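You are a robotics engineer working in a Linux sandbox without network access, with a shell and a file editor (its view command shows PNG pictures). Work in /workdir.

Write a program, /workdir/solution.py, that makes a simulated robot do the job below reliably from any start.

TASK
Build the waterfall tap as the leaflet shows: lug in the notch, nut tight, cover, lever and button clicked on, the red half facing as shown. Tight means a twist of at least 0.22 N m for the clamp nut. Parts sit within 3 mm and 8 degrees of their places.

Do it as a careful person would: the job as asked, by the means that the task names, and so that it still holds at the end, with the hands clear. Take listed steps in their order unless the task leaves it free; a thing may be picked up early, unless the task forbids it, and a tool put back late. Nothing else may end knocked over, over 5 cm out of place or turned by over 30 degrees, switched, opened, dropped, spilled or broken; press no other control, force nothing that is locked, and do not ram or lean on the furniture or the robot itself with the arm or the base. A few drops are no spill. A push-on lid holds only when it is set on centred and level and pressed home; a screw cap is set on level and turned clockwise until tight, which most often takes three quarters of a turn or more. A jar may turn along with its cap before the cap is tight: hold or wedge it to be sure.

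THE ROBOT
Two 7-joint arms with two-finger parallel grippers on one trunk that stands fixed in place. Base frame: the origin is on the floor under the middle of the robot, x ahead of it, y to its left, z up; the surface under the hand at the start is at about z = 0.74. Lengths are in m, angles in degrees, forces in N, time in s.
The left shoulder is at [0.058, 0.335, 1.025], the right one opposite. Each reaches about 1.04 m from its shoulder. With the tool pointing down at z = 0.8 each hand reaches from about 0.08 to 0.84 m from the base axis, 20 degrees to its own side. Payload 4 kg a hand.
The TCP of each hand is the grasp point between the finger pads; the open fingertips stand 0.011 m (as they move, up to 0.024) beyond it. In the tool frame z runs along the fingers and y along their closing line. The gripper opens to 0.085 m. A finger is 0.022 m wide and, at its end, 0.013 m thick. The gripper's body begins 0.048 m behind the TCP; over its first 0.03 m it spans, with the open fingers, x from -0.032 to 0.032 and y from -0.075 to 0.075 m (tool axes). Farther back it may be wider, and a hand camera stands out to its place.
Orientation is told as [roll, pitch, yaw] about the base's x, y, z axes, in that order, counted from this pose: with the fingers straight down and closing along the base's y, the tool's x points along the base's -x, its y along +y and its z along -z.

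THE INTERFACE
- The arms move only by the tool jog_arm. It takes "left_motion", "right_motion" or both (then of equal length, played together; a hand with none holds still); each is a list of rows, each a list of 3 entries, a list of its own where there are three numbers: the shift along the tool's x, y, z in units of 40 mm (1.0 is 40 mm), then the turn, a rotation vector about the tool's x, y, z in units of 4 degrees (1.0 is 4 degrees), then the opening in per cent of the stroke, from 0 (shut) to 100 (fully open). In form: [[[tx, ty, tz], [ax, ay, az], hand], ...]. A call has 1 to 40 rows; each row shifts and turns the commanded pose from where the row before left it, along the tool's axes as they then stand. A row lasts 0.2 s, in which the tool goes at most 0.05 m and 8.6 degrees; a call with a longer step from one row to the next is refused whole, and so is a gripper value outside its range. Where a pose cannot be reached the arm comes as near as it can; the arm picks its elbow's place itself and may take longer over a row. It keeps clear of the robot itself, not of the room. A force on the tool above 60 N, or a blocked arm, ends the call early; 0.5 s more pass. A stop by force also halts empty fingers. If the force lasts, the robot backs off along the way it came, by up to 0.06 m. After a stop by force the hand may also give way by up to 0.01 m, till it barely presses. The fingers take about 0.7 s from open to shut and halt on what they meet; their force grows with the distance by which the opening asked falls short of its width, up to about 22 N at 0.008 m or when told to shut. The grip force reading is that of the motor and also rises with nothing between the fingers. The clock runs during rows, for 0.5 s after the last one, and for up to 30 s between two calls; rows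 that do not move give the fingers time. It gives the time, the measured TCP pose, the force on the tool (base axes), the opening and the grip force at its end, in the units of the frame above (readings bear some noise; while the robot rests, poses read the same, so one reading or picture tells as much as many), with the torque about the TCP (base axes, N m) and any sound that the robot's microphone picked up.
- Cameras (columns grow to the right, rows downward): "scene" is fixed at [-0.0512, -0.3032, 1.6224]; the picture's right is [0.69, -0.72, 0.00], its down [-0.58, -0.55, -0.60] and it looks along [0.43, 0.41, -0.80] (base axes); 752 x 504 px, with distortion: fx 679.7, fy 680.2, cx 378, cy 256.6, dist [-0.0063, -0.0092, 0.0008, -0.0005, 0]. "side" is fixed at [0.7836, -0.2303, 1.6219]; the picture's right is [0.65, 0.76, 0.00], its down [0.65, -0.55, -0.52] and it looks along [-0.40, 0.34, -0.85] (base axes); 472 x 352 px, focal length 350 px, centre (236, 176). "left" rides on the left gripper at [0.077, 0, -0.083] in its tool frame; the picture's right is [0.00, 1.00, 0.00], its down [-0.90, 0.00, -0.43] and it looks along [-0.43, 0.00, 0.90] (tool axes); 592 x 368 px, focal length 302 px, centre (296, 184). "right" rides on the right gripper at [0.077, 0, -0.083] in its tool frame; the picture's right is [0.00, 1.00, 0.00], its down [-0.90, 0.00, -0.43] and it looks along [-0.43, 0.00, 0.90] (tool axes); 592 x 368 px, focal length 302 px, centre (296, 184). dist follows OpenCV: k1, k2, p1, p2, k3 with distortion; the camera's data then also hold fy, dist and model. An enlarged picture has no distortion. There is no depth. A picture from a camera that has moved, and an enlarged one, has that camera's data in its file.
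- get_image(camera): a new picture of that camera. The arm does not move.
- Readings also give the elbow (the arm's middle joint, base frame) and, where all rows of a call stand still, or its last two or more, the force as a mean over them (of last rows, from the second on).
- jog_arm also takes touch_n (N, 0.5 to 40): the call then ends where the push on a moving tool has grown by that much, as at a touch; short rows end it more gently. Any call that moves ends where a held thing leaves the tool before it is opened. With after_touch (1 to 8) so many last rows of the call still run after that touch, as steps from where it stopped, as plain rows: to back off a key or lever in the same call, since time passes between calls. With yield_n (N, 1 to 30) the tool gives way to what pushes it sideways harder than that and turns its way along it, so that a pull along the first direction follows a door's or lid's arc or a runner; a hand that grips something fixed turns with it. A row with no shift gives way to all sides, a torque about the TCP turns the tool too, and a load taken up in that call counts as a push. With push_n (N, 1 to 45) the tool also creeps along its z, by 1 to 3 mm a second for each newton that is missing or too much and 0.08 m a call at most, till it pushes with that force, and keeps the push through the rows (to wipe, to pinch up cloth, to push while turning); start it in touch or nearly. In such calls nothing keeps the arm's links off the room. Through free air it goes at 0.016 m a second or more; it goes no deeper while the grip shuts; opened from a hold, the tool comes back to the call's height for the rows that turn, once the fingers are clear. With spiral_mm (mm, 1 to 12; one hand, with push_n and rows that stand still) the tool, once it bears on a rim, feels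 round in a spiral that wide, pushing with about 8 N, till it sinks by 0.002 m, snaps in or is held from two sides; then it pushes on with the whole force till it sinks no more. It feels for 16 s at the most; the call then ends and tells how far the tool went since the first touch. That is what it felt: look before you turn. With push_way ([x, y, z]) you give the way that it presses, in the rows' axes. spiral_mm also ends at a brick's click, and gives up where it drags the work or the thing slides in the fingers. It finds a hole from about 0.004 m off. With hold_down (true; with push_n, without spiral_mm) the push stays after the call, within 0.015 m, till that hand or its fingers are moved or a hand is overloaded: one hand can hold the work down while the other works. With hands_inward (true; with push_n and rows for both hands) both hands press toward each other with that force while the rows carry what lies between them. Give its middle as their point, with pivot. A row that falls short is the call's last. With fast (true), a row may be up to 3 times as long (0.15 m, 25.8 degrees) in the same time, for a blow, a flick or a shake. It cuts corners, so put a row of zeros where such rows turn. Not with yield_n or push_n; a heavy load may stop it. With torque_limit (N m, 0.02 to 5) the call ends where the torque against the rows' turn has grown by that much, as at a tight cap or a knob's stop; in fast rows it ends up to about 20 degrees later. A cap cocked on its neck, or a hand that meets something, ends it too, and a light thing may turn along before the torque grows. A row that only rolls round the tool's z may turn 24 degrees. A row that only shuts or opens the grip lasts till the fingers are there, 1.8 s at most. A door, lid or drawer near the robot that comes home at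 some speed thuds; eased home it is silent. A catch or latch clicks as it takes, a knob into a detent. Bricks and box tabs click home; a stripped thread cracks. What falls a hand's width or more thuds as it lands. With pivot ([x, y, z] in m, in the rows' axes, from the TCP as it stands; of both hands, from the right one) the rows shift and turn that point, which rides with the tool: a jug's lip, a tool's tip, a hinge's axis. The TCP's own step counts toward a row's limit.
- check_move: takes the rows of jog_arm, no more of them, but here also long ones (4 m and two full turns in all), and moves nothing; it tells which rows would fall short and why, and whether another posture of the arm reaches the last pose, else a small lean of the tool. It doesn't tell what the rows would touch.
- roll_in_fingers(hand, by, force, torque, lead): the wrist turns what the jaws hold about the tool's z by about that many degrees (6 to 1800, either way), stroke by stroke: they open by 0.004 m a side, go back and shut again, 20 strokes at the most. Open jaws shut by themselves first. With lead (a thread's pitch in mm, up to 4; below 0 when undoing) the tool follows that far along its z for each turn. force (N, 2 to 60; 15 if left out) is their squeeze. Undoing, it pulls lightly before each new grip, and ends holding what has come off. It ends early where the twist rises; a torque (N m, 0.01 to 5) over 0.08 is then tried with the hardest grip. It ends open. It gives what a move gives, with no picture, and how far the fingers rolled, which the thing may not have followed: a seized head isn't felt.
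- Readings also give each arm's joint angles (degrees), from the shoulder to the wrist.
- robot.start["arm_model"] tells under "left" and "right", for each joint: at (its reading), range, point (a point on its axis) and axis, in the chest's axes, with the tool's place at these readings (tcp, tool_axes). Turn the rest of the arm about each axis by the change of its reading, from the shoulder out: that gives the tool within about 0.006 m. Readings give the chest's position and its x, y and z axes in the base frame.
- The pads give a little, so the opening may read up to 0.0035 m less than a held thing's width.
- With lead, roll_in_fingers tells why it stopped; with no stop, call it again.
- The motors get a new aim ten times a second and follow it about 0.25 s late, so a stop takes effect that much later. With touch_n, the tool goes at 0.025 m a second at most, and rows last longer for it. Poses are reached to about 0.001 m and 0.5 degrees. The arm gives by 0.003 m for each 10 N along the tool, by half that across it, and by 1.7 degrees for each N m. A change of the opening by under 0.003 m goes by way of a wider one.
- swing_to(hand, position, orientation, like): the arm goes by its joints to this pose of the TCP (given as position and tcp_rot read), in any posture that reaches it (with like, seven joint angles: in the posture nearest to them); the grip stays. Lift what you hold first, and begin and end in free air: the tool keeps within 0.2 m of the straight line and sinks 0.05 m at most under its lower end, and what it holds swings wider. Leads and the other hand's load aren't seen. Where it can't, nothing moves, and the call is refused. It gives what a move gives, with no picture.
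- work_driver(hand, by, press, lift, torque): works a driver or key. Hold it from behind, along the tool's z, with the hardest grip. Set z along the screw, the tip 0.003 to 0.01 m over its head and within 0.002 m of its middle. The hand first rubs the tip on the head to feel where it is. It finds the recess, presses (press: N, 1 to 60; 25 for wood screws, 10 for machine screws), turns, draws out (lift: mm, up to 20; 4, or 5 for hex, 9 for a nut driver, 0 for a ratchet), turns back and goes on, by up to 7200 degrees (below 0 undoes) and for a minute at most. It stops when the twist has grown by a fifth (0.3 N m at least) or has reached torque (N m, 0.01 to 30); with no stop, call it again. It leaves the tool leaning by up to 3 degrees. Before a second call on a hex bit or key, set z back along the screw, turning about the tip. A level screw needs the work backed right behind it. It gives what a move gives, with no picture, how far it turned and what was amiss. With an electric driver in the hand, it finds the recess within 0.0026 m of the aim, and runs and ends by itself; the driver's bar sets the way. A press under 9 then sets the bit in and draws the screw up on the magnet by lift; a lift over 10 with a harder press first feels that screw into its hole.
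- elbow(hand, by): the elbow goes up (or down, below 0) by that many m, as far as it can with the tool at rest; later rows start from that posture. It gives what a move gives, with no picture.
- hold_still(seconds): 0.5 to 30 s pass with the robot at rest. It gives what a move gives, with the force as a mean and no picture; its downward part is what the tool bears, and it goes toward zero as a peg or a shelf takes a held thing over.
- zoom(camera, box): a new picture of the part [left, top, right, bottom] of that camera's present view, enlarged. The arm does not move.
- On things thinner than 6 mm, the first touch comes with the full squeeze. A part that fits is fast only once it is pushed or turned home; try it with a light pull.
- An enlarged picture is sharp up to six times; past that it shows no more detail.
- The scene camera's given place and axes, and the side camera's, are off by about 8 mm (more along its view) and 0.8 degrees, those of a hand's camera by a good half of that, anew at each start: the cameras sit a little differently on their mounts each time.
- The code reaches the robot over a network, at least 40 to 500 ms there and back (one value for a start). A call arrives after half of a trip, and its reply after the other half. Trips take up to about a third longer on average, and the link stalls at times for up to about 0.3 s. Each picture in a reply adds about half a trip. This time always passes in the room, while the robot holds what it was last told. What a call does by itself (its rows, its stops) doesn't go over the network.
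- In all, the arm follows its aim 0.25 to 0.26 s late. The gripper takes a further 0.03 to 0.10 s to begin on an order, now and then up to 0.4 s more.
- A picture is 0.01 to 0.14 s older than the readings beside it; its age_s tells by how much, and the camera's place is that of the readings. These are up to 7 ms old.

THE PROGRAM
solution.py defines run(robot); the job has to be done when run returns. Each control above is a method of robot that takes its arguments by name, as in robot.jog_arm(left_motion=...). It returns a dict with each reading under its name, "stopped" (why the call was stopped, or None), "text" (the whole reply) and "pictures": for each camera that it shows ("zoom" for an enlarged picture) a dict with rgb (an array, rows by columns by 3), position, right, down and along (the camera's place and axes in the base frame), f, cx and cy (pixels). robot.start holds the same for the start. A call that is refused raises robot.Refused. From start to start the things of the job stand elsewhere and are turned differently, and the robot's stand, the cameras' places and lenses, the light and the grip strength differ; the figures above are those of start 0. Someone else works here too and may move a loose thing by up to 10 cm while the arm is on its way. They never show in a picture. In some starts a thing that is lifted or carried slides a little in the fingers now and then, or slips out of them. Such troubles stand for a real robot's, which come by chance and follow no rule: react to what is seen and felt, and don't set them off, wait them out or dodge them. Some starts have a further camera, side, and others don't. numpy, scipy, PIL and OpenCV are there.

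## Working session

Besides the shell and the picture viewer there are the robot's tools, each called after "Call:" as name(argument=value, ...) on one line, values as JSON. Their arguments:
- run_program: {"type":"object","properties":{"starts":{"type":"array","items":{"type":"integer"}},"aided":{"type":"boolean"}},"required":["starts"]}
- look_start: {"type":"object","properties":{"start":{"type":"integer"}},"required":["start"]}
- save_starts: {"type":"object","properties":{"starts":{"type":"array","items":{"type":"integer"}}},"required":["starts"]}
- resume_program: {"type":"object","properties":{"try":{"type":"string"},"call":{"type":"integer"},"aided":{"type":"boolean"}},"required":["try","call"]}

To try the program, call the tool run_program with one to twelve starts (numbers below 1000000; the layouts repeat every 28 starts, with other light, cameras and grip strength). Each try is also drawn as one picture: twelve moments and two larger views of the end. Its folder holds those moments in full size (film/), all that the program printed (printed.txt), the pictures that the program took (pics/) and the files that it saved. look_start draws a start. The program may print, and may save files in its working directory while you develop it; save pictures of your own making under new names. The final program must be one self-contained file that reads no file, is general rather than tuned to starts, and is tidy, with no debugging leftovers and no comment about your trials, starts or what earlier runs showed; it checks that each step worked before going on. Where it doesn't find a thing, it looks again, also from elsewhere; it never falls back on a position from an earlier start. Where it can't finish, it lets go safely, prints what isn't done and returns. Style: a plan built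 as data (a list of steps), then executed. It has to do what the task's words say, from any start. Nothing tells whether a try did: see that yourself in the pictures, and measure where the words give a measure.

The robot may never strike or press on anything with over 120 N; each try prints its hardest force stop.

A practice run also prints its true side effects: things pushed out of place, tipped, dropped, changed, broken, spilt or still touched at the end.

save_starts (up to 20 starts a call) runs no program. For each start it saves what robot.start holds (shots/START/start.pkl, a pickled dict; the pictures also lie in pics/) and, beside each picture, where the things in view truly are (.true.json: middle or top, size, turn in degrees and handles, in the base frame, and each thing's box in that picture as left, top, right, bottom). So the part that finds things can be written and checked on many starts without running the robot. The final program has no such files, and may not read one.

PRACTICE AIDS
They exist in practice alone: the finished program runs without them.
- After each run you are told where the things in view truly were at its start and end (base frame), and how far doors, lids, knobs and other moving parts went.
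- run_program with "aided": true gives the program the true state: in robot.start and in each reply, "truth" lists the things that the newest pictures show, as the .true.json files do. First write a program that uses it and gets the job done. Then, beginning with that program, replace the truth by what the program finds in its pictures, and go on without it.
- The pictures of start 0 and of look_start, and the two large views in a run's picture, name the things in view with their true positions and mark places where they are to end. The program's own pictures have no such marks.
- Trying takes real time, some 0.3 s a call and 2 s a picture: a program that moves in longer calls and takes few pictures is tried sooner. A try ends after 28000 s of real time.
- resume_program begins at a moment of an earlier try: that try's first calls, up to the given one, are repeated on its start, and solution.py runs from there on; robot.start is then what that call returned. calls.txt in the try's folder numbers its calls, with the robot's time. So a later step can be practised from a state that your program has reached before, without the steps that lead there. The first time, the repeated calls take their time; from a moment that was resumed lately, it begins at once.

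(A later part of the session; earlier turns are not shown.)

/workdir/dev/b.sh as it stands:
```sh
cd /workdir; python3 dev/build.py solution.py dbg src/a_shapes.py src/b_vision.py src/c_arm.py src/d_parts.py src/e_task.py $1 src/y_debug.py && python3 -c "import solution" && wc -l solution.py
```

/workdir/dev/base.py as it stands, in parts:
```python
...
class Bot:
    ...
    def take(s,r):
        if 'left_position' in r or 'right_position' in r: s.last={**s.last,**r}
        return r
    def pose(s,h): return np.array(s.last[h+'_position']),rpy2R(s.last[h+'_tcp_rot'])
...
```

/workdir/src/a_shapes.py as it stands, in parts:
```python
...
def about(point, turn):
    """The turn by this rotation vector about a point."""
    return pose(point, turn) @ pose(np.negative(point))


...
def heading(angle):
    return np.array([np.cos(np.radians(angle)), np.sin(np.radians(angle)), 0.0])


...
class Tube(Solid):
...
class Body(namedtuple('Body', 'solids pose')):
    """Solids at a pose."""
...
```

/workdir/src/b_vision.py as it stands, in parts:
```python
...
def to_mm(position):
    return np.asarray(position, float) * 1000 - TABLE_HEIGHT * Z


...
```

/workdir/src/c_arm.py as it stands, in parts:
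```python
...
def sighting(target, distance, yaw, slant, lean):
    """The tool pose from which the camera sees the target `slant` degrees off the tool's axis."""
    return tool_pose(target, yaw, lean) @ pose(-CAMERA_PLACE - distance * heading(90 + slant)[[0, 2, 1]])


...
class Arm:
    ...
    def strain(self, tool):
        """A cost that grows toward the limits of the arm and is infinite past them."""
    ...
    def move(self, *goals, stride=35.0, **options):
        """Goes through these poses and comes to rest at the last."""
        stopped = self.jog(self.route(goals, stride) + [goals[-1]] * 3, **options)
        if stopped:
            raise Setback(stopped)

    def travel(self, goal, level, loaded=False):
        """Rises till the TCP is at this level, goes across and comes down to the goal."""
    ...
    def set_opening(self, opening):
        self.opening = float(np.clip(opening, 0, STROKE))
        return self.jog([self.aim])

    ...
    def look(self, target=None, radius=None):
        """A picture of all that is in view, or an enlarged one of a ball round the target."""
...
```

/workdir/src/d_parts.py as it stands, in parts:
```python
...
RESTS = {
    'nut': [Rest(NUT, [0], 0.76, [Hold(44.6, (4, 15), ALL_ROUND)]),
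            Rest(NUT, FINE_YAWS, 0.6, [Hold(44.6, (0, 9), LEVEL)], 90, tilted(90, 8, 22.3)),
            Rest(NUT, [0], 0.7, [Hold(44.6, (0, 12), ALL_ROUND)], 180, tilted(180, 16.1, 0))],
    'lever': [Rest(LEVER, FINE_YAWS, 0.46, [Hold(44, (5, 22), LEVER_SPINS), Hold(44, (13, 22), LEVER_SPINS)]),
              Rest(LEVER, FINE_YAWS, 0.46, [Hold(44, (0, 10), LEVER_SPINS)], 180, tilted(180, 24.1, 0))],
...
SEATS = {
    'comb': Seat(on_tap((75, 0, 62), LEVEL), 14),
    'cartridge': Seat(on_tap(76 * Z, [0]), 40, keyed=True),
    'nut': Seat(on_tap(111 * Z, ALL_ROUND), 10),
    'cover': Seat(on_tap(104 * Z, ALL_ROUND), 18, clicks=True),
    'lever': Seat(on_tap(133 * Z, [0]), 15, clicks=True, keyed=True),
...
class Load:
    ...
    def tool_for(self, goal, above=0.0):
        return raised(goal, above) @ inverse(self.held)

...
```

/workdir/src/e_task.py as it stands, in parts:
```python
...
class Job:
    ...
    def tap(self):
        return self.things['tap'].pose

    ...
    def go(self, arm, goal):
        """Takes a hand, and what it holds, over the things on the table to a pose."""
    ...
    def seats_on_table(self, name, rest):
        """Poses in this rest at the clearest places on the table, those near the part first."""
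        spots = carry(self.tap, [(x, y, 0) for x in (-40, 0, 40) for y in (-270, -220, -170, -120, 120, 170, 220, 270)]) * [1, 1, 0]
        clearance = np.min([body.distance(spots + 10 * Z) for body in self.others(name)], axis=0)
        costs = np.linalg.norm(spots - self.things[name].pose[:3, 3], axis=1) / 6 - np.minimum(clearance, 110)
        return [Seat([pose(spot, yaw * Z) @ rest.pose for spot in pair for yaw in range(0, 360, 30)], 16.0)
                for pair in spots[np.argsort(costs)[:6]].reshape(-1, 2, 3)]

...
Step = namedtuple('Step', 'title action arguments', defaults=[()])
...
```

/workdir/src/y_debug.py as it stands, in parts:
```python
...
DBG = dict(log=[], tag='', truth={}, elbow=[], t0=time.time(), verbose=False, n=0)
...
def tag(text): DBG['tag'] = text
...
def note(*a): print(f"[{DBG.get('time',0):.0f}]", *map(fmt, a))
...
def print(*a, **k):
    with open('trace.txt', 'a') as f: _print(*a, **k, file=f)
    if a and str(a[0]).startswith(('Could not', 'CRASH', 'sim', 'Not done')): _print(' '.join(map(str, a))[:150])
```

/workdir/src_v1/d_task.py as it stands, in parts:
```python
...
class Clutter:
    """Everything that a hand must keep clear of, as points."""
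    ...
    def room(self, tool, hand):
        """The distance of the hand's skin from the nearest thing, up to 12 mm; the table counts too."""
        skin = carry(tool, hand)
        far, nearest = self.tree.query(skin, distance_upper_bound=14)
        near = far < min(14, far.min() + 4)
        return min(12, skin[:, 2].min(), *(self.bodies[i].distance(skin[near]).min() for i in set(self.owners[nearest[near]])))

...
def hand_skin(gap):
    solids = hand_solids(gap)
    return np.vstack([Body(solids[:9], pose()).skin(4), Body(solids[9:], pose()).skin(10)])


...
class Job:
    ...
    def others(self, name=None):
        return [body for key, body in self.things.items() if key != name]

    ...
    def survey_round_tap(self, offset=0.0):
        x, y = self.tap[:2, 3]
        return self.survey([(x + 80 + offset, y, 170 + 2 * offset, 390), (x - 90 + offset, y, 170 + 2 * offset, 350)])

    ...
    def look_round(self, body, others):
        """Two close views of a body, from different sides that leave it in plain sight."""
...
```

View /workdir/runs/028_start16/film.png

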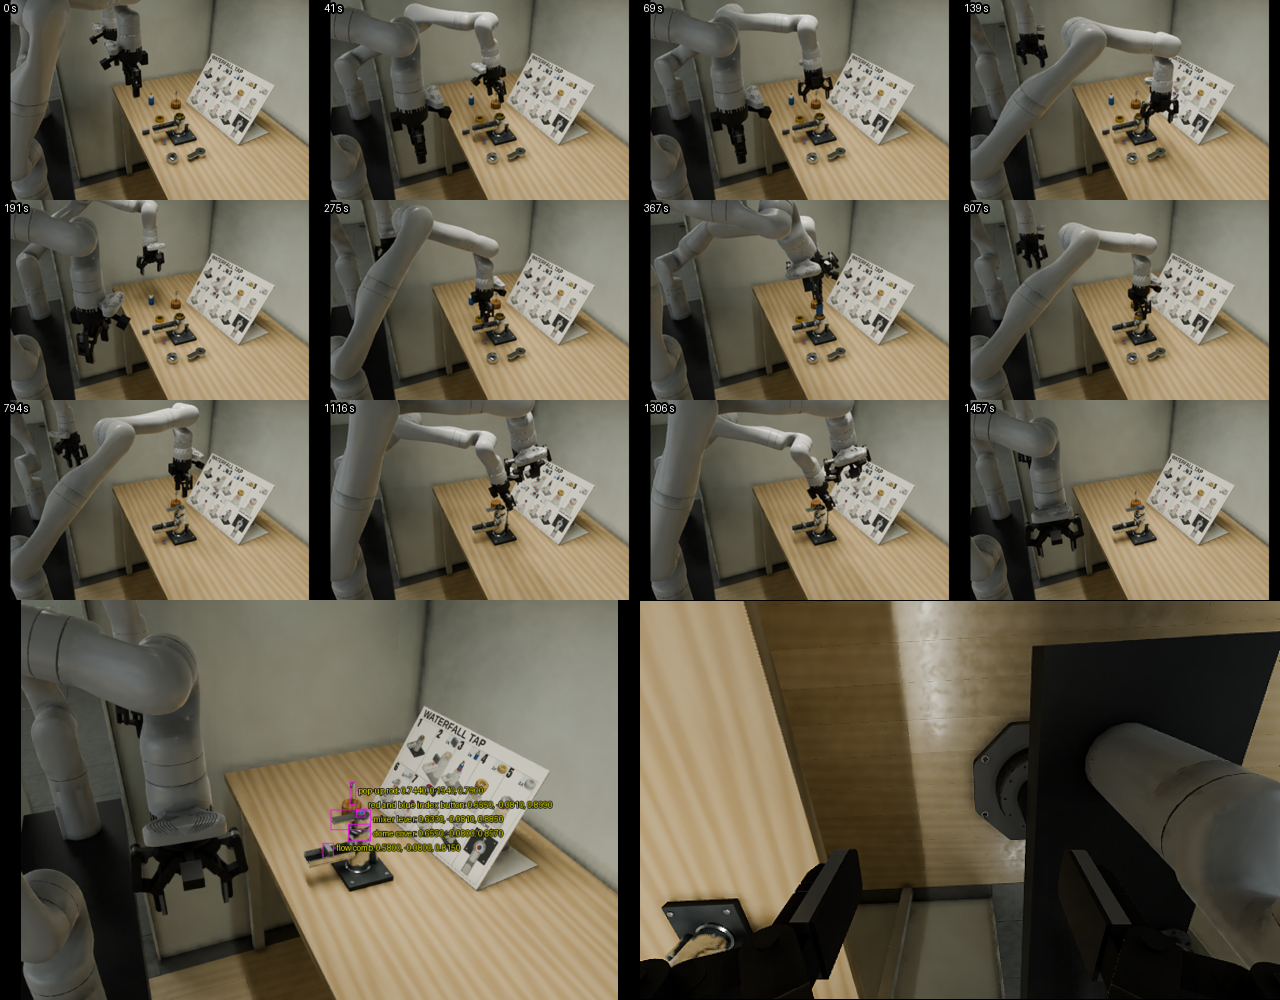

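```bash
cd /workdir; ls -la runs/*/log.pkl | awk '{print $5, $9}' | tail -40; du -sh runs; for s in 26 20 1 3 7; do echo == $s; grep -n -B7 -A12 "Could not" runs/028_start$s/trace.txt | cut -c1-220; done
```

```text
18682357 runs/023_start6/log.pkl
26189340 runs/023_start7/log.pkl
9432769 runs/023_start8/log.pkl
17008987 runs/023_start9/log.pkl
26331643 runs/024_start10/log.pkl
14679988 runs/024_start13/log.pkl
25888877 runs/024_start15/log.pkl
27285658 runs/024_start18/log.pkl
25267945 runs/024_start2/log.pkl
23294733 runs/024_start8/log.pkl
25113181 runs/025_start14/log.pkl
14101765 runs/025_start17/log.pkl
14287522 runs/025_start19/log.pkl
14726503 runs/025_start20/log.pkl
12814714 runs/025_start21/log.pkl
14039674 runs/025_start22/log.pkl
15077690 runs/025_start23/log.pkl
14738429 runs/025_start24/log.pkl
23745621 runs/026_start17/log.pkl
22108927 runs/026_start19/log.pkl
27863663 runs/026_start20/log.pkl
32942122 runs/026_start21/log.pkl
28359339 runs/026_start22/log.pkl
35352366 runs/026_start23/log.pkl
23630779 runs/026_start24/log.pkl
25313169 runs/026_start25/log.pkl
19753984 runs/026_start26/log.pkl
23166023 runs/026_start27/log.pkl
13285690 runs/027_start2/log.pkl
12374824 runs/027_start25/log.pkl
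12018862 runs/027_start9/log.pkl
26991163 runs/028_start0/log.pkl
22831292 runs/028_start1/log.pkl
26455307 runs/028_start20/log.pkl
26155519 runs/028_start26/log.pkl
23767369 runs/028_start3/log.pkl
23198427 runs/028_start4/log.pkl
21069663 runs/028_start5/log.pkl
23100682 runs/028_start6/log.pkl
28476831 runs/028_start7/log.pkl
1.3G	runs
== 26
23-[312]   load cartridge like [0.8  0.84] gap 20.80 scan [ 0.5 -0.  -0. ] shift [0.  0.3 0.1] turn [0. 0. 0.] true [ 0.  -0.  68.9] err [-0.1  0.  -0.1] yaw 0 tilt 0
24-    [322] insert cartridge l [455.1 -30.7 144.9] F[1.4 0.6 1. ] gap 20.8 | row 25 (left hand): touch | 
25-[322]   load cartridge like [0.72 0.7 ] gap 20.80 scan [ 0.5 -0.6 -0. ] shift [-0.  -0.1 -0. ] turn [-0. -0.  0.] true [ 0.3  0.4 68.9] err [ 0.5  0.2 -0.1] yaw 0 tilt 0
26-[322]   insert cartridge off [ 0.19 -0.71 -0.91] click False
27-[328]   seated cartridge like [0.73 0.79] fit [ 0.02 -0.61 -1.75] [ 0.04  0.19 -0.35] goal vs truth err [0.4 1.  0.8] yaw 0 tilt 0
28-[328] plan nut left cost 5.94 open 60.60 leans 12 12 tcp [-1.2 -4.6 27.6] twists -33 -58 len 547 579
29-[348] pick nut nut like 0.88 [347.53 -72.68   0.  ] err [0.5 0.3 0. ] yaw 179 tilt 0
30:Could not set the nut on: the fingers missed the nut
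31-[418] find nut nut like 0.94 [ 316.94 -127.58    0.  ] err [-0.1  0.4  0. ] yaw -179 tilt 0
32-[418] find nut nut like 0.27 [ 333.31 -134.63   22.3 ] err [16.3 -6.6 22.3] yaw -29 tilt 0
33-[418] find nut nut like 0.54 [ 316.98 -127.57   16.1 ] err [-0.   0.4 16.1] yaw 1 tilt 0
34-[418] plan nut left cost 2.87 open 60.60 leans 0 0 tcp [-0.  -0.  25.8] twists -17 55 len 532 561
35-[434] pick nut nut like 0.93 [ 317.17 -127.87    0.  ] err [0.2 0.1 0. ] yaw -179 tilt 0
36-[458]   witness 4.94 29 [ 330.93 -242.99  389.82]
37-[466]   load nut like [0.89 0.75] gap 44.00 scan [-0.5 -0.  -0. ] shift [-0.  -0.5 -0. ] turn [-0. -0.  0.] true [ 0.3 -0.1 25.7] err [ 0.1 -0.1  0.1] yaw -179 tilt 0
38-    [479] insert nut l [454.7 -30.1 136.5] F[-0.5 -1.6  0.3] gap 44.0 | row 9 (left hand): touch | 
39-[479]   load nut like [0.89 0.73] gap 44.00 scan [-0.5  0.6 -0. ] shift [-0.   0.1 -0.4] turn [0. 0. 0.] true [ 0.4 -0.1 25.5] err [ 0.  -0.2  0.3] yaw -179 tilt 0
40-[479]   insert nut off [ 0.17 -0.16 -0.53] click False
41-[485]   seated nut like [0.8  0.82] fit [-0.41  0.56 -1.17] [ 0.13 -0.09  0.  ] goal vs truth err [-0.1 -0.   0.8] yaw -89 tilt 0
42-time_s: 577.2 None [-0.6 -0.3 -4.3]
== 20
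52-[720]   load lever like [0.7  0.66] gap 44.10 scan [ 0.  -0.6 -0. ] shift [0.  0.2 1.3] turn [-0.  0.  0.] true [ 0.3  0.1 27.8] err [ 0.4  0.  -0. ] yaw -0 tilt 0
53-[720]   insert lever off [-0.52  1.32 12.86] click False
54-    [726] insert lever l [405.1 -30.1 160. ] F[ 1.3 -1.8  0. ] gap 44.1 | row 3 (left hand): it sank and bears again, or is held from two sides | the left tool went since the first touch: [0.0003, -0.0003, -0.0008] | 
55-    [727] insert lever l [405.1 -30.1 160. ] F[ 0.6 -0.3  0.2] gap 44.1 | row 3 (left hand): touch | 
56-[731]   seated lever like [0.7  0.65] fit [ 0.2  -0.34  0.11] [ 0.13 -0.15 -0.19] goal vs truth err [-0.1 -0.3  0.1] yaw -0 tilt 0
57-[731] plan button right cost 7.52 open 35.00 leans 12 12 tcp [-1.4 -5.1 33.1] twists -117 17 len 405 558
58-[763] pick button button like 0.89 [ 418.6  -107.02    0.  ] err [-0.4 -0.   0. ] yaw -0 tilt 0
59:Could not click the button in, red half to the left: the fingers missed the button
60-[846] find button button like 0.18 [364.48  21.8   13.5 ] err [ 14.5 195.8  13.5] yaw 49 tilt 0
61-[846] find button button like 0.13 [368.43  23.28  23.  ] err [ 18.4 197.3  23. ] yaw 81 tilt 0
62-[846] find button button like 0.30 [366.01  20.24  28.3 ] err [ 16.  194.2  28.3] yaw 173 tilt 0
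63-[861] find button button like 0.10 [224.5   43.14   0.  ] err [-125.5  217.1    0. ] yaw -97 tilt 0
64-[861] find button button like 0.10 [221.05  44.27   9.5 ] err [-128.9  218.3    9.5] yaw 160 tilt 0
65-[861] find button button like 0.21 [208.53  48.48  14.8 ] err [-141.5  222.5   14.8] yaw 173 tilt 0
66-[876] find button button like 0.04 [229.64 227.21   0.  ] err [-120.4  401.2    0. ] yaw -80 tilt 0
67-[876] find button button like 0.24 [270.73 214.37   9.5 ] err [-79.3 388.4   9.5] yaw -6 tilt 0
68-[876] find button button like 0.05 [230.27 240.78  14.8 ] err [-119.7  414.8   14.8] yaw 173 tilt 0
69-[902] find button button like 0.13 [368.11 -82.84  13.5 ] err [18.1 91.2 13.5] yaw 140 tilt 0
70-[902] find button button like 0.18 [371.61 -92.25  23.  ] err [21.6 81.8 23. ] yaw 84 tilt 0
71-[902] find button button like 0.22 [368.59 -83.03  28.3 ] err [18.6 91.  28.3] yaw 173 tilt 0
== 1
35-[427]   seated nut like [0.85 0.89] fit [ 0.22 -0.17 -0.99] [-0.26 -0.05 -0.  ] goal vs truth err [-0.2 -0.5  0. ] yaw 10 tilt 0
36-time_s: 516.9 None [ 0.2  0.3 -3.6]
37-    [571] tighten l [454.7  19.7 131.2] F[ 0.   0.5 -0.2] gap 66.0 | the twist at the wrist rose to the torque asked for | fingers rolled: 501.0 | strokes: 5 | stopped: the twist at the wrist rose to the torque asked 
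38-time_s: 570.9 the twist at the wrist rose to the torque asked for [-0.1  0.2 -5.6]
39-[573]   seated nut like [0.94] fit [ 0.1   0.1  -0.47] [ 0.01 -0.38  0.  ] goal vs truth err [-0.2 -0.5  0. ] yaw 18 tilt 0
40-[573] plan cover right cost 2.58 open 66.00 leans 0 0 tcp [ 0.   0.  24.9] twists -4 -54 len 503 553
41-[590] pick cover cover like 0.66 [ 523.11 -147.54    0.  ] err [0.1 0.5 0. ] yaw -167 tilt 0
42:Could not click the cover on: the fingers missed the cover
43-[656] find cover cover like 0.65 [542.6  -69.37   0.  ] err [-0.4 -0.4  0. ] yaw -170 tilt 0
44-[656] find cover cover like 0.24 [553.93 -72.83  25.  ] err [10.9 -3.8 25. ] yaw -27 tilt 0
45-[656] find cover cover like 0.45 [542.01 -67.12  24.7 ] err [-1.   1.9 24.7] yaw 10 tilt 0
46-[656] plan cover right cost 2.51 open 66.00 leans 0 0 tcp [ 0.  -0.  24.9] twists -56 -54 len 554 553
47-[671] pick cover cover like 0.67 [542.51 -69.38   0.  ] err [-0.5 -0.4  0. ] yaw -170 tilt 0
48-[693]   witness 4.74 47 [595.31 231.75 376.31]
49-[698]   load cover like [0.51 0.53] gap 50.60 scan [ 0.   0.6 -0. ] shift [-0.   0.  -0.6] turn [-0.  0. -0.] true [ 0.   0.8 24.8] err [0.4 0.3 0.4] yaw -170 tilt 0
50-    [712] insert cover r [455.1  19.7 129.1] F[ 0.6  0.  -3.3] gap 50.6 | row 13 (right hand): touch | heard: snap
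51-[716]   seated cover like [0.67 0.59] fit [0.28 0.07 0.43] [ 0.    0.03 -0.  ] goal vs truth err [-0.2 -0.5  0. ] yaw -5 tilt 0
52-[716] plan button left cost 4.23 open 35.00 leans 0 0 tcp [ 0.   0.  31.3] twists 105 -55 len 577 547
53-[716] plan lever right cost 3.30 open 60.00 leans 0 0 tcp [ 0.  -0.  26.9] twists -54 101 len 349 562
54-[732] pick lever lever like 0.65 [ 362.03 -170.18    0.  ] err [-0.4 -1.   0. ] yaw -0 tilt 0
== 3
45-[654]   load cover like [0.58 0.65] gap 50.70 scan [ 0. -0. -0.] shift [0.  0.1 0.1] turn [ 0.  0. -0.] true [ 1.  -0.4 25.3] err [-0.4 -0.   0.3] yaw -70 tilt 0
46-    [670] insert cover r [404.5 -30.2 129. ] F[-0.7  1.2 -1.3] gap 50.7 | row 14 (right hand): touch | heard: snap
47-[674]   seated cover like [0.8  0.63] fit [0.46 0.2  1.79] [-0.04 -0.01  0.  ] goal vs truth err [-0.1  0.2  0.5] yaw 140 tilt 0
48-[674] plan button right cost 5.47 open 35.00 leans 12 12 tcp [-5.1 -1.4 33.1] twists -13 -35 len 354 563
49-[674] plan lever right cost 2.34 open 60.00 leans 0 0 tcp [-0.   0.  26.9] twists -45 -54 len 621 498
50-[694] pick lever lever like 0.64 [494.11 104.47   0.  ] err [-0.3  0.5  0. ] yaw -1 tilt 0
51-    [714] pick lever r [496.5 106.1  47.7] F[-0.3  0.8 -0.3] gap 0.2 | row 7 (right hand): the held thing left the tool | 
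52:Could not click the lever on: stopped in row 7 (right hand): the held thing left the tool; the commanded pose is now the measured one
53-[772] find lever lever like 0.69 [498.73 106.76   0.  ] err [-0.1 -0.4  0. ] yaw -0 tilt 0
54-[772] find lever lever like 0.28 [454.01  79.41  24.1 ] err [-44.8 -27.8  24.1] yaw -19 tilt 0
55-[772] plan lever left cost 2.35 open 60.00 leans 0 0 tcp [-0.   0.  26.9] twists 58 58 len 497 535
56-[782] pick lever lever like 0.61 [498.56 106.85   0.  ] err [-0.2 -0.3  0. ] yaw 0 tilt 0
57-[803]   witness 4.81 28 [ 285.45 -197.3   376.92]
58-[810]   load lever like [0.69 0.73] gap 44.00 scan [-0.5 -0.  -0. ] shift [-0.  -0.2 -0.2] turn [-0.  0.  0.] true [ 0.6  0.1 26.9] err [-0.5  0.6  0.5] yaw -0 tilt 0
59-    [824] insert lever l [404.4 -29.6 172.4] F[ 0.   0.4 -0.1] gap 44.0 | row 6 (left hand): touch | 
60-[824]   load lever like [0.69 0.72] gap 44.00 scan [ 0.   0.6 -0. ] shift [-0.   0.4 -0.1] turn [ 0. -0. -0.] true [ 0.8  0.3 26.4] err [-0.7  0.4  0. ] yaw -0 tilt 0
61-[824]   insert lever off [-0.5   0.18 12.53] click False
62-    [830] insert lever l [404.7 -29.8 159.7] F[0.4 0.5 0.5] gap 44.0 | row 3 (left hand): it sank and bears again, or is held from two sides | the left tool went since the first touch: [-0.0001, 0.0002, -0.012] | hear
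63-    [831] insert lever l [404.7 -29.7 159.7] F[-0.4 -0.3  0.3] gap 44.0 | row 3 (left hand): touch | 
64-[835]   seated lever like [0.76 0.73] fit [-0.68  0.21  0.78] [ 0.17 -0.46  0.05] goal vs truth err [-0.1 -0.8  0.5] yaw -0 tilt 0
== 7
20-    [305] insert comb r [379.2  17.9 101.7] F[-0.3 -0.2 -0.1] gap 12.1 | row 4 (right hand): touch | 
21-[305]   load comb like [0.84 0.67] gap 12.10 scan [ 1.  -0.6 -0. ] shift [-0.   0.   0.4] turn [ 0.  0. -0.] true [ 0.1 -0.  39.7] err [-0.2  0.5 -0.4] yaw -0 tilt 2
22-[305]   insert comb off [-0.56 -0.48 -0.11] click False
23-[311]   seated comb like [0.73 0.73] fit [ 0.01 -0.12  0.32] [-0.    0.19  0.  ] goal vs truth err [ 0.1  0.7 -0.3] yaw 0 tilt 0
24-[311] plan cartridge left cost 2.38 open 37.00 leans 0 0 tcp [-0.  -0.  68.2] twists -54 65 len 512 535
25-[325] pick cartridge cartridge like 0.69 [559.07 335.71   0.  ] err [-0.2  0.2  0. ] yaw 2 tilt 0
26-    [348] insert cartridge l [469.9  72.4 208.5] F[-0.6 -1.  -0.8] gap 0.0 | row 12 (left hand): the held thing left the tool | heard: thud
27:Could not set the cartridge in, lug in the notch: stopped in row 12 (left hand): the held thing left the tool; the commanded pose is now the measured one
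28-[395] find cartridge cartridge like 0.20 [528.87 229.29   0.  ] err [  1.6 -12.4   9. ] yaw -172 tilt 90
29-[395] find cartridge cartridge like 0.73 [512.49 210.57  15.  ] err [-14.8 -31.1  24. ] yaw 0 tilt 90
30-[395] plan cartridge left cost 5.56 open 46.00 leans 0 0 tcp [-22.6   0.   17. ] twists -93 -93 len 481 481
31-[395] plan cartridge right cost 4.99 open 37.00 leans 12 12 tcp [ 2.3  0.  70. ] twists 23 23 len 687 687
32-[395] plan cartridge None
33-[395] handover cartridge 262 cost 13.02 giver left room 16.00 postures [ 21.  22.   0. 107. -64.  49. -88.] [  2.  16.   0. 109. -56.  63.  48.] leans [48, 48]
34-[413] pick cartridge cartridge like 0.83 [512.38 210.91  15.  ] err [-14.9 -30.8  24. ] yaw -0 tilt 90
35-[442]   meeting taker [ 14.2  13.4  25.3 104.4 -54.6  78.9  61.5] [1.  0.1 0. ] 37.20 [-1.59 -1.1  -1.04] giver [ 22.2  21.1   3.5 107.1 -64.4  51.  -74.5] 27.90 err [-5.2 25.8 17.9] yaw -39 tilt 41 (stale)
36-[453]   meeting taker [ 18.6  17.1  21.4 108.7 -59.9  68.8  63.7] [ 1.5 -2.2 -0.3] 20.90 [-1.94 -1.3  -2.21] giver [ 22.2  21.1   3.5 107.1 -64.4  51.  -74.5] 27.90 err [-5.2 24.8 16.9] yaw -39 tilt 41 (stale)
37-    [479] set down cartridge r [455.6 288.7  70.3] F[ 0.2 -0.4  0.1] gap 20.9 | row 15 (right hand): touch | 
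38-[502] set down cartridge cartridge like 0.71 [457.45 289.4    0.  ] err [-0.1 -0.2  0. ] yaw 1 tilt 0
39-[502] set down cartridge cartridge like 0.12 [440.19 255.43  15.  ] err [-17.4 -34.2  15. ] yaw 50 tilt 0
--
67-    [838] insert cover l [455.   19.7 128.6] F[ 0.6 -1.   1.6] gap 50.6 | row 3 (left hand): it sank and bears again, or is held from two sides | the left tool went since the first touch: [-0.0014, 0.001, -0.0167] | h
68-    [839] insert cover l [455.   19.7 128.6] F[0.4 0.7 1.1] gap 50.6 | row 4 (left hand): touch | 
69-[843]   seated cover like [0.75 0.61] fit [0.34 0.47 3.26] [ 0.21  0.09 -0.  ] goal vs truth err [ 0.1 -0.3 -0.3] yaw -51 tilt 0
70-[843] plan button right cost 7.70 open 35.00 leans 12 12 tcp [ 5.1 -1.4 33.1] twists 101 104 len 414 533
71-[843] plan lever left cost 2.43 open 60.00 leans 0 0 tcp [-0.   0.  26.9] twists 70 25 len 578 540
72-[873] pick lever lever like 0.55 [436.6  -99.24   0.  ] err [0.6 0.1 0. ] yaw 0 tilt 0
73-    [880] pick lever l [436.7 -99.7  42.2] F[-0.9  0.4  2.3] gap 60.6 | row 3 (left hand): touch | 
74:Could not click the lever on: stopped in row 3 (left hand): the force on the tool changed by as much as was asked; the commanded pose now lies on the row's line, as far along as the tool got
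75-[933] find lever lever like 0.59 [ 443.11 -149.82    0.  ] err [0.1 0.2 0. ] yaw -1 tilt 0
76-[933] find lever lever like 0.10 [ 402.86 -182.28   24.1 ] err [-40.2 -32.3  24.1] yaw -30 tilt 0
77-[933] plan lever left cost 2.49 open 60.00 leans 0 0 tcp [-0.   0.  26.9] twists 68 25 len 621 540
78-[947] pick lever lever like 0.56 [ 443.51 -149.59    0.  ] err [0.5 0.4 0. ] yaw 1 tilt 0
79-[970]   witness 4.48 47 [ 570.76 -194.22  401.73]
80-[978]   load lever like [0.58 0.7 ] gap 43.60 scan [ 0. -0. -0.] shift [-0.  -0.1 -0. ] turn [-0.  0. -0.] true [ 0.2  0.2 29.9] err [ 0.4 -0.5  2.5] yaw -2 tilt 2
81-    [992] insert lever l [454.8  20.3 162.2] F[ 1.2 -0.3 -0.8] gap 43.6 | row 11 (left hand): touch | 
82-[992]   load lever like [0.58 0.64] gap 43.60 scan [ 0.5 -0.  -0. ] shift [0.  0.1 0.9] turn [ 0.  0. -0.] true [ 0.4  0.8 29.2] err [0.3 0.  0.9] yaw -2 tilt 2
83-[992]   insert lever off [ 0.28 -0.03  1.26] click False
84-    [996] insert lever l [455.1  20.  160.7] F[ 2.4 -0.5 -1.8] gap 43.6 | row 5 (left hand): touch | heard: snap
85-[1000]   seated lever like [0.58 0.62] fit [ 0.54  0.14 -0.16] [ 0.35 -0.03  2.21] goal vs truth err [-0.9 -0.  -0.3] yaw -2 tilt 0
86-[1000] plan button right cost 7.70 open 35.00 leans 12 12 tcp [ 5.1 -1.4 33.1] twists 101 104 len 414 533
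```

```bash
cd /workdir; rm -f runs/01[0-6]_*/log.pkl runs/02[0-3]_*/log.pkl; sed -n 71,90p runs/028_start20/trace.txt | cut -c1-200; python3 - <<'E'
import pickle
D=pickle.load(open('runs/028_start7/log.pkl','rb'))
for l in D['log']:
    if l['tag']=='find cartridge':
        print([t for t in l['truth'] if 'cartr' in t['name']])
E
cat > dev/h_drop.py <<'E'


def true_centre(name):
    return to_mm(DBG['truth'][name]['centre'])
def drop(job, name):
    rng = np.random.default_rng(int(job.tap[0, 3] * 1000 + job.robot.start['left_position'][0] * 1e6) + len(job.handled))
    if name not in job.things: return
    rest = RESTS[name][0]
    seats = job.seats_on_table(name, rest)
    if not job.take(name, rest, seats): return print('Could not plan', name)
    load = job.load; arm = load.arm
    for _ in range(50):
        lean = rng.uniform(25, 50) * heading(rng.uniform(0, 360))
        tool = load.tool_for(load.move.goal, rng.uniform(110, 150)); tool = about(tool[:3, 3], lean) @ tool
        if arm.strain(tool) < 3.5 and Clutter(job.others(name)).room(tool, hand_skin(60)) >= 12: break
    else: tool = load.tool_for(load.move.goal, 150)
    job.go(arm, tool); arm.set_opening(85); job.load = None
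    job.robot.hold_still(seconds=2)
    at = load.move.goal[:3, 3]
    arm.travel(sighting(at, 400, 180, 25.5, -22 * Y), 230); tag('dropped ' + name); arm.look()
    t = DBG['truth'][name]
    note('DROPPED', name, at, t['time'] == DBG['time'], true_centre(name), t['tilt'], t['yaw'], t.get('foot_top_z'))
    job.things[name] = Body([Tube(30, (0, 45))], pose(true_centre(name) * [1, 1, 0]))
def shots(job):
    job.survey_round_tap()
    for name in SEATS:
        t = DBG['truth'][name]; c = true_centre(name)
        note('FINAL', name, t['time'], c, t['tilt'], t['yaw'])
        if c[2] < -5: continue
        job.things[name] = Body([Tube(20, (0, 30))], pose(c * [1, 1, 0]))
    for name in SEATS:
        c = true_centre(name); r = dict(comb=16, cartridge=32, nut=20, cover=22, lever=40, button=10, rod=45)[name]
        if c[2] < -5: continue
        tag('fallen ' + name)
        with suppress(Setback): job.look_round(Body([Tube(r, (0, 2 * max(c[2], 5)))], pose(c * [1, 1, 0])), job.others(name))
PLAN = PLAN[:4] + [Step('drop ' + n, drop, [n]) for n in ('lever', 'cover', 'nut', 'comb', 'button', 'cartridge', 'rod')] + [Step('shots', shots), PLAN[-1]]
E
sh dev/b.sh dev/h_drop.py
```

```text
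[902] find button button like 0.22 [368.59 -83.03  28.3 ] err [18.6 91.  28.3] yaw 173 tilt 0
[944] find button button like 0.85 [ 350.11 -173.93    0.  ] err [0.1 0.1 0. ] yaw 1 tilt 0
[944] find button button like 0.39 [ 349.59 -166.7     9.5 ] err [-0.4  7.3  9.5] yaw -90 tilt 0
[944] find button button like 0.53 [ 348.67 -174.12   14.8 ] err [-1.3 -0.1 14.8] yaw 173 tilt 0
[944] plan button right cost 3.99 open 35.00 leans 0 0 tcp [ 0.  -0.  31.3] twists -93 67 len 337 505
[963] pick button button like 0.87 [ 350.05 -173.9     0.  ] err [0.1 0.1 0. ] yaw 1 tilt 0
[988]   witness 3.47 65 [351.72 208.35 435.16]
[994]   load button like [0.81 0.2 ] gap 18.90 scan [ 0.   1.2 -0. ] shift [ 0.  -0.4  0.3] turn [-0. -0.  0.] true [-0.7  0.  30.3] err [-0.6  0.1 -0.8] yaw 1 tilt 0
    [1006] insert button r [405.  -30.3 182.1] F[ 1.4  0.  -1.4] gap 18.9 | row 8 (right hand): touch | heard: snap
[1010]   seated button like [0.9  0.76] fit [-0.1   0.51  2.05] [ 0.02 -0.01 -0.53] goal vs truth err [-0.1 -0.3  0.1] yaw 1 tilt 0
[1010] plan rod left cost 5.13 open 30.00 leans 13 12 tcp [  5.3  -0.  103.2] twists 34 51 len 369 601
[1039] pick rod rod like 0.77 [306.61 216.35   4.  ] err [-0.4  1.3  0. ] yaw 173 tilt 2
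[1064]   witness 4.08 45 [ 568.55 -203.33  384.19]
[1071]   load rod like [0.74 0.86] gap 13.90 scan [-0.5 -0.6  0. ] shift [-0.1 -0.4  0.6] turn [-0.1 -0.1  0. ] true [ 16.1  -0.4 103.5] err [-0.3 -0.6 -0.1] yaw 173 tilt 1
[1084]   load rod like [0.73 0.74] gap 13.90 scan [-1.  -0.  -0.5] shift [-0.1 -0.1 -0.3] turn [-0. -0.  0.] true [ 16.   -0.1 103.2] err [-0.3 -0.2 -0. ] yaw 173 tilt 1
    [1101] insert rod l [452.4 -29.9 118. ] F[ 0.2 -0.2  0.2] gap 13.9 | row 24 (left hand): touch | 
[1101]   load rod like [0.69 0.71] gap 13.90 scan [-1. -0. -2.] shift [-2.2  0.2  0.1] turn [-0.1 -1.5  0. ] true [ 15.8  -0.4 102.9] err [-2.4 -0.8  0. ] yaw 173 tilt 0
[1101]   insert rod off [-1.16 -0.23 -0.08] click False
[1108]   seated rod like [0.73 0.71] fit [ 0.25 -0.35  0.8 ] [ 0.1 -0.2  0. ] goal vs truth err [-0.1  0.7  0.1] yaw -7 tilt 0
sim 1116.4 real 1647 pictures 99 calls 334 max left elbow y 0.4362 swings 19 turn 0.6
[{'name': 'tap cartridge', 'centre': [0.559, 0.337, 0.775], 'size': [0.03, 0.033, 0.071], 'yaw': -171.0, 'tilt': 0, 'foot_top_z': [0.74, 0.811]}]
[{'name': 'tap cartridge', 'centre': [0.559, 0.337, 0.775], 'size': [0.03, 0.033, 0.071], 'yaw': -171.0, 'tilt': 0, 'foot_top_z': [0.74, 0.811]}]
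[{'name': 'tap cartridge', 'centre': [0.528, 0.243, 0.754], 'size': [0.03, 0.033, 0.071], 'yaw': 152.0, 'tilt': 90, 'foot_top_z': [0.731, 0.776]}]
[{'name': 'tap cartridge', 'centre': [0.528, 0.243, 0.754], 'size': [0.03, 0.033, 0.071], 'yaw': 152.0, 'tilt': 90, 'foot_top_z': [0.731, 0.776]}]
1712 solution.py
```

Call:
run_program(starts=[29,30,32,33,34,36,37,38,39,40], aided=true)

```text
start 29: the program ran to its end; ended at 601 s after 278 calls; force stops 0; side effects: wt rod on the floor; wt lever was dropped, not set down; wt nut was dropped, not set down; picture: runs/029_start29/film.png
truly, at the start (base frame, m): flow comb middle [0.454, 0.184, 0.753], turned -122.0 degrees; tap cartridge middle [0.358, 0.172, 0.775], turned -72.0 degrees; pop-up rod middle [0.549, 0.177, 0.79], turned -104.0 degrees; clamp nut middle [0.43, 0.114, 0.748], turned 6.0 degrees; dome cover middle [0.523, -0.148, 0.753], turned -103.0 degrees; mixer lever middle [0.384, -0.165, 0.752], turned 101.0 degrees; red and blue index button middle [0.462, -0.073, 0.747], turned 63.0 degrees; rod stand middle [0.549, 0.179, 0.756], turned -104.0 degrees; leaflet middle [0.76, 0.135, 0.873], turned -77.0 degrees
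truly, at the end (base frame, m): flow comb middle [0.432, 0.11, 0.756], turned 112.0 degrees; tap cartridge middle [0.401, 0.218, 0.756], turned -22.0 degrees; pop-up rod middle [0.498, 0.156, 0.005], turned -136.0 degrees; clamp nut middle [0.507, 0.283, 0.748], turned -140.0 degrees; dome cover middle [0.565, -0.308, 0.753], turned 71.0 degrees; mixer lever middle [0.41, -0.12, 0.752], turned 168.0 degrees; red and blue index button middle [0.566, -0.473, 0.747], turned 9.0 degrees; rod stand middle [0.549, 0.179, 0.756], turned -104.0 degrees
Could not drop cartridge: stopped in row 1 (left hand): the held thing left the tool; the commanded pose is now the measured one
sim 600.6 real 761 pictures 61 calls 213 max left elbow y 0.4451 swings 14 turn 0.4

start 30: the program ran to its end; ended at 689 s after 265 calls; force stops 0; side effects: none; picture: runs/029_start30/film.png
truly, at the start (base frame, m): flow comb middle [0.523, 0.096, 0.753], turned 20.0 degrees; tap cartridge middle [0.639, -0.076, 0.775], turned 74.0 degrees; pop-up rod middle [0.425, 0.127, 0.79], turned -95.0 degrees; clamp nut middle [0.664, 0.221, 0.748], turned -82.0 degrees; dome cover middle [0.447, -0.066, 0.753], turned -172.0 degrees; mixer lever middle [0.54, -0.064, 0.752], turned -152.0 degrees; red and blue index button middle [0.38, -0.039, 0.747], turned -78.0 degrees; rod stand middle [0.425, 0.128, 0.756], turned -95.0 degrees
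truly, at the end (base frame, m): flow comb middle [0.518, 0.32, 0.746], turned -49.0 degrees; tap cartridge middle [0.538, -0.29, 0.754], turned -34.0 degrees; pop-up rod middle [0.505, 0.284, 0.745], turned -56.0 degrees; clamp nut middle [0.662, 0.214, 0.748], turned -80.0 degrees; dome cover middle [0.449, -0.146, 0.753], turned -75.0 degrees; mixer lever middle [0.566, -0.113, 0.759], turned 143.0 degrees; red and blue index button middle [0.557, 0.161, 0.75], turned -150.0 degrees; rod stand middle [0.425, 0.127, 0.756], turned -95.0 degrees
Could not drop nut: stopped in row 7 (left hand): the held thing left the tool; the commanded pose is now the measured one
sim 688.8 real 841 pictures 63 calls 198 max left elbow y 0.4657 swings 8 turn 0.5

start 32: the program ran to its end; ended at 659 s after 288 calls; force stops 0; side effects: wt button on the floor; wt cartridge was dropped, not set down; wt nut was dropped, not set down; picture: runs/029_start32/film.png
truly, at the start (base frame, m): flow comb middle [0.504, 0.114, 0.753], turned 106.0 degrees; tap cartridge middle [0.337, -0.251, 0.775], turned -144.0 degrees; pop-up rod middle [0.453, 0.193, 0.79], turned -120.0 degrees; clamp nut middle [0.329, 0.073, 0.748], turned -159.0 degrees; dome cover middle [0.36, -0.166, 0.753], turned -118.0 degrees; mixer lever middle [0.53, -0.251, 0.752], turned -145.0 degrees; red and blue index button middle [0.336, 0.169, 0.747], turned 45.0 degrees; rod stand middle [0.453, 0.195, 0.756], turned -120.0 degrees; leaflet middle [0.712, 0.073, 0.873], turned -84.0 degrees
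truly, at the end (base frame, m): flow comb middle [0.497, 0.167, 0.746], turned -153.0 degrees; tap cartridge middle [0.395, -0.228, 0.757], turned 22.0 degrees; pop-up rod middle [0.393, 0.15, 0.745], turned 131.0 degrees; clamp nut middle [0.372, 0.167, 0.748], turned 113.0 degrees; dome cover middle [0.4, -0.126, 0.753], turned -171.0 degrees; mixer lever middle [0.551, -0.286, 0.752], turned -107.0 degrees; red and blue index button middle [0.072, 0.311, 0.007], turned 22.0 degrees; rod stand middle [0.453, 0.197, 0.756], turned -116.0 degrees
sim 659.0 real 867 pictures 62 calls 221 max left elbow y 0.5146 swings 14 turn 0.4

start 33: the program ran to its end; ended at 589 s after 270 calls; force stops 0; side effects: wt cartridge was dropped, not set down; wt nut was dropped, not set down; wt lever was dropped, not set down; picture: runs/029_start33/film.png
truly, at the start (base frame, m): flow comb middle [0.442, 0.205, 0.753], turned -121.0 degrees; tap cartridge middle [0.409, 0.133, 0.775], turned 15.0 degrees; pop-up rod middle [0.335, 0.117, 0.79], turned -114.0 degrees; clamp nut middle [0.339, 0.274, 0.748], turned 59.0 degrees; dome cover middle [0.367, -0.185, 0.753], turned 10.0 degrees; mixer lever middle [0.448, -0.287, 0.752], turned -51.0 degrees; red and blue index button middle [0.394, -0.095, 0.747], turned -58.0 degrees; rod stand middle [0.335, 0.119, 0.756], turned -114.0 degrees; leaflet middle [0.734, 0.147, 0.873], turned -99.0 degrees
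truly, at the end (base frame, m): flow comb middle [0.489, 0.346, 0.756], turned -58.0 degrees; tap cartridge middle [0.489, 0.223, 0.755], turned -63.0 degrees; pop-up rod middle [0.389, 0.22, 0.745], turned -91.0 degrees; clamp nut middle [0.254, 0.343, 0.748], turned 41.0 degrees; dome cover middle [0.444, -0.151, 0.753], turned -39.0 degrees; mixer lever middle [0.385, -0.251, 0.752], turned 34.0 degrees; red and blue index button middle [0.404, -0.149, 0.747], turned 46.0 degrees; rod stand middle [0.336, 0.119, 0.756], turned -114.0 degrees
sim 589.0 real 803 pictures 62 calls 203 max left elbow y 0.4256 swings 12 turn 0.4

start 34: the program ran to its end; ended at 598 s after 254 calls; force stops 0; side effects: wt cartridge was dropped, not set down; wt nut was dropped, not set down; picture: runs/029_start34/film.png
truly, at the start (base frame, m): flow comb middle [0.414, -0.017, 0.753], turned 1.0 degrees; tap cartridge middle [0.533, 0.311, 0.775], turned 109.0 degrees; pop-up rod middle [0.682, 0.246, 0.79], turned -71.0 degrees; clamp nut middle [0.529, 0.194, 0.748], turned 179.0 degrees; dome cover middle [0.468, -0.105, 0.753], turned -5.0 degrees; mixer lever middle [0.52, -0.193, 0.752], turned -112.0 degrees; red and blue index button middle [0.694, -0.202, 0.747], turned 130.0 degrees; rod stand middle [0.681, 0.247, 0.756], turned -71.0 degrees
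truly, at the end (base frame, m): flow comb middle [0.629, -0.149, 0.746], turned 34.0 degrees; tap cartridge middle [0.587, 0.228, 0.775], turned 111.0 degrees; pop-up rod middle [0.526, 0.29, 0.745], turned -165.0 degrees; clamp nut middle [0.489, 0.194, 0.748], turned -47.0 degrees; dome cover middle [0.673, -0.031, 0.753], turned -88.0 degrees; mixer lever middle [0.663, -0.324, 0.752], turned 31.0 degrees; red and blue index button middle [0.578, -0.277, 0.749], turned 69.0 degrees
sim 597.6 real 783 pictures 64 calls 185 max left elbow y 0.4452 swings 7 turn 0.3

start 36: the program ran to its end; ended at 630 s after 278 calls; force stops 0; side effects: none; picture: runs/029_start36/film.png
truly, at the start (base frame, m): flow comb middle [0.399, -0.05, 0.753], turned -118.0 degrees; tap cartridge middle [0.308, -0.222, 0.775], turned -143.0 degrees; pop-up rod middle [0.446, 0.119, 0.79], turned -91.0 degrees; clamp nut middle [0.277, -0.09, 0.748], turned 27.0 degrees; dome cover middle [0.513, -0.038, 0.753], turned -125.0 degrees; mixer lever middle [0.486, -0.368, 0.752], turned -4.0 degrees; red and blue index button middle [0.479, -0.102, 0.747], turned 123.0 degrees; leaflet middle [0.718, -0.246, 0.873], turned -99.0 degrees; rod stand middle [0.445, 0.12, 0.756], turned -91.0 degrees
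truly, at the end (base frame, m): flow comb middle [0.347, -0.244, 0.746], turned 136.0 degrees; tap cartridge middle [0.478, -0.446, 0.754], turned -5.0 degrees; pop-up rod middle [0.407, 0.013, 0.745], turned -139.0 degrees; clamp nut middle [0.276, -0.091, 0.748], turned 28.0 degrees; dome cover middle [0.56, -0.014, 0.753], turned -123.0 degrees; mixer lever middle [0.42, -0.465, 0.752], turned -110.0 degrees; red and blue index button middle [0.437, -0.227, 0.749], turned 77.0 degrees; rod stand middle [0.445, 0.12, 0.756], turned -91.0 degrees
Could not drop cover: the fingers missed the cover
Could not drop nut: stopped in row 7 (left hand): the held thing left the tool; the commanded pose is now the measured one
sim 630.1 real 813 pictures 62 calls 213 max left elbow y 0.3856 swings 14 turn 0.2

start 37: the program ran to its end; ended at 675 s after 259 calls; force stops 0; side effects: wt nut was dropped, not set down; wt lever was dropped, not set down; wt cartridge was dropped, not set down; picture: runs/029_start37/film.png
truly, at the start (base frame, m): flow comb middle [0.501, 0.126, 0.753], turned 78.0 degrees; tap cartridge middle [0.403, -0.014, 0.775], turned -180.0 degrees; pop-up rod middle [0.589, 0.133, 0.79], turned -64.0 degrees; clamp nut middle [0.363, 0.058, 0.748], turned -143.0 degrees; dome cover middle [0.428, -0.202, 0.753], turned 146.0 degrees; mixer lever middle [0.603, 0.022, 0.752], turned -147.0 degrees; red and blue index button middle [0.514, 0.036, 0.747], turned -40.0 degrees; rod stand middle [0.588, 0.134, 0.756], turned -64.0 degrees
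truly, at the end (base frame, m): flow comb middle [0.449, 0.222, 0.746], turned 159.0 degrees; tap cartridge middle [0.329, 0.05, 0.754], turned -130.0 degrees; pop-up rod middle [0.634, 0.193, 0.745], turned 82.0 degrees; clamp nut middle [0.509, 0.045, 0.748], turned -164.0 degrees; dome cover middle [0.495, -0.289, 0.753], turned -171.0 degrees; mixer lever middle [0.653, -0.297, 0.752], turned -106.0 degrees; red and blue index button middle [0.578, 0.057, 0.75], turned 135.0 degrees; rod stand middle [0.59, 0.133, 0.756], turned -64.0 degrees
Could not plan button
sim 674.9 real 866 pictures 62 calls 193 max left elbow y 0.4317 swings 13 turn 0.4

start 38: the program ran to its end; ended at 716 s after 293 calls; force stops 0; side effects: wt nut was dropped, not set down; wt lever was dropped, not set down; picture: runs/029_start38/film.png
truly, at the start (base frame, m): flow comb middle [0.287, 0.192, 0.753], turned 145.0 degrees; tap cartridge middle [0.343, 0.119, 0.775], turned -71.0 degrees; pop-up rod middle [0.364, 0.222, 0.79], turned -116.0 degrees; clamp nut middle [0.5, 0.074, 0.748], turned 170.0 degrees; dome cover middle [0.356, -0.083, 0.753], turned -106.0 degrees; mixer lever middle [0.386, -0.285, 0.752], turned -25.0 degrees; red and blue index button middle [0.337, -0.197, 0.747], turned -41.0 degrees; rod stand middle [0.364, 0.223, 0.756], turned -116.0 degrees; leaflet middle [0.746, 0.101, 0.873], turned -99.0 degrees
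truly, at the end (base frame, m): flow comb middle [0.541, 0.223, 0.746], turned 53.0 degrees; tap cartridge middle [0.538, 0.401, 0.754], turned -151.0 degrees; pop-up rod middle [0.507, 0.368, 0.745], turned -111.0 degrees; clamp nut middle [0.588, 0.197, 0.748], turned 27.0 degrees; dome cover middle [0.595, -0.072, 0.753], turned 115.0 degrees; mixer lever middle [0.381, -0.113, 0.752], turned -152.0 degrees; red and blue index button middle [0.391, -0.223, 0.747], turned 105.0 degrees; rod stand middle [0.364, 0.224, 0.756], turned -116.0 degrees
sim 715.9 real 889 pictures 64 calls 224 max left elbow y 0.4287 swings 16 turn 0.3

start 39: the program ran to its end; ended at 612 s after 265 calls; force stops 0; side effects: wt lever was dropped, not set down; wt cartridge was dropped, not set down; picture: runs/029_start39/film.png
truly, at the start (base frame, m): flow comb middle [0.517, 0.233, 0.753], turned 43.0 degrees; tap cartridge middle [0.421, 0.394, 0.775], turned -23.0 degrees; pop-up rod middle [0.361, 0.319, 0.79], turned -115.0 degrees; clamp nut middle [0.337, 0.181, 0.748], turned -23.0 degrees; dome cover middle [0.404, -0.163, 0.753], turned 136.0 degrees; mixer lever middle [0.51, -0.186, 0.752], turned -128.0 degrees; red and blue index button middle [0.482, -0.023, 0.747], turned 124.0 degrees; rod stand middle [0.361, 0.321, 0.756], turned -115.0 degrees; leaflet middle [0.713, -0.012, 0.873], turned -94.0 degrees
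truly, at the end (base frame, m): flow comb middle [0.412, 0.295, 0.746], turned -11.0 degrees; tap cartridge middle [0.508, 0.149, 0.754], turned -67.0 degrees; pop-up rod middle [0.459, 0.25, 0.745], turned -132.0 degrees; clamp nut middle [0.451, 0.313, 0.748], turned 71.0 degrees; dome cover middle [0.583, -0.117, 0.753], turned -66.0 degrees; mixer lever middle [0.404, 0.006, 0.766], turned 69.0 degrees; red and blue index button middle [0.483, -0.023, 0.747], turned 124.0 degrees; rod stand middle [0.361, 0.321, 0.756], turned -115.0 degrees
Could not drop button: the arm fell short
sim 612.0 real 803 pictures 63 calls 198 max left elbow y 0.5053 swings 6 turn 0.4

start 40: the program ran to its end; ended at 762 s after 302 calls; force stops 0; side effects: wt lever was dropped, not set down; wt cartridge was dropped, not set down; wt nut was dropped, not set down; picture: runs/029_start40/film.png
truly, at the start (base frame, m): flow comb middle [0.379, -0.209, 0.753], turned -171.0 degrees; tap cartridge middle [0.363, 0.07, 0.775], turned 174.0 degrees; pop-up rod middle [0.432, 0.116, 0.79], turned -79.0 degrees; clamp nut middle [0.274, 0.03, 0.748], turned 39.0 degrees; dome cover middle [0.466, -0.286, 0.753], turned -94.0 degrees; mixer lever middle [0.293, -0.235, 0.752], turned 102.0 degrees; red and blue index button middle [0.551, -0.058, 0.747], turned 47.0 degrees; rod stand middle [0.431, 0.118, 0.756], turned -79.0 degrees; leaflet middle [0.734, -0.176, 0.873], turned -78.0 degrees
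truly, at the end (base frame, m): 
sim 761.5 real 887 pictures 64 calls 233 max left elbow y 0.3959 swings 17 turn 0.3
```

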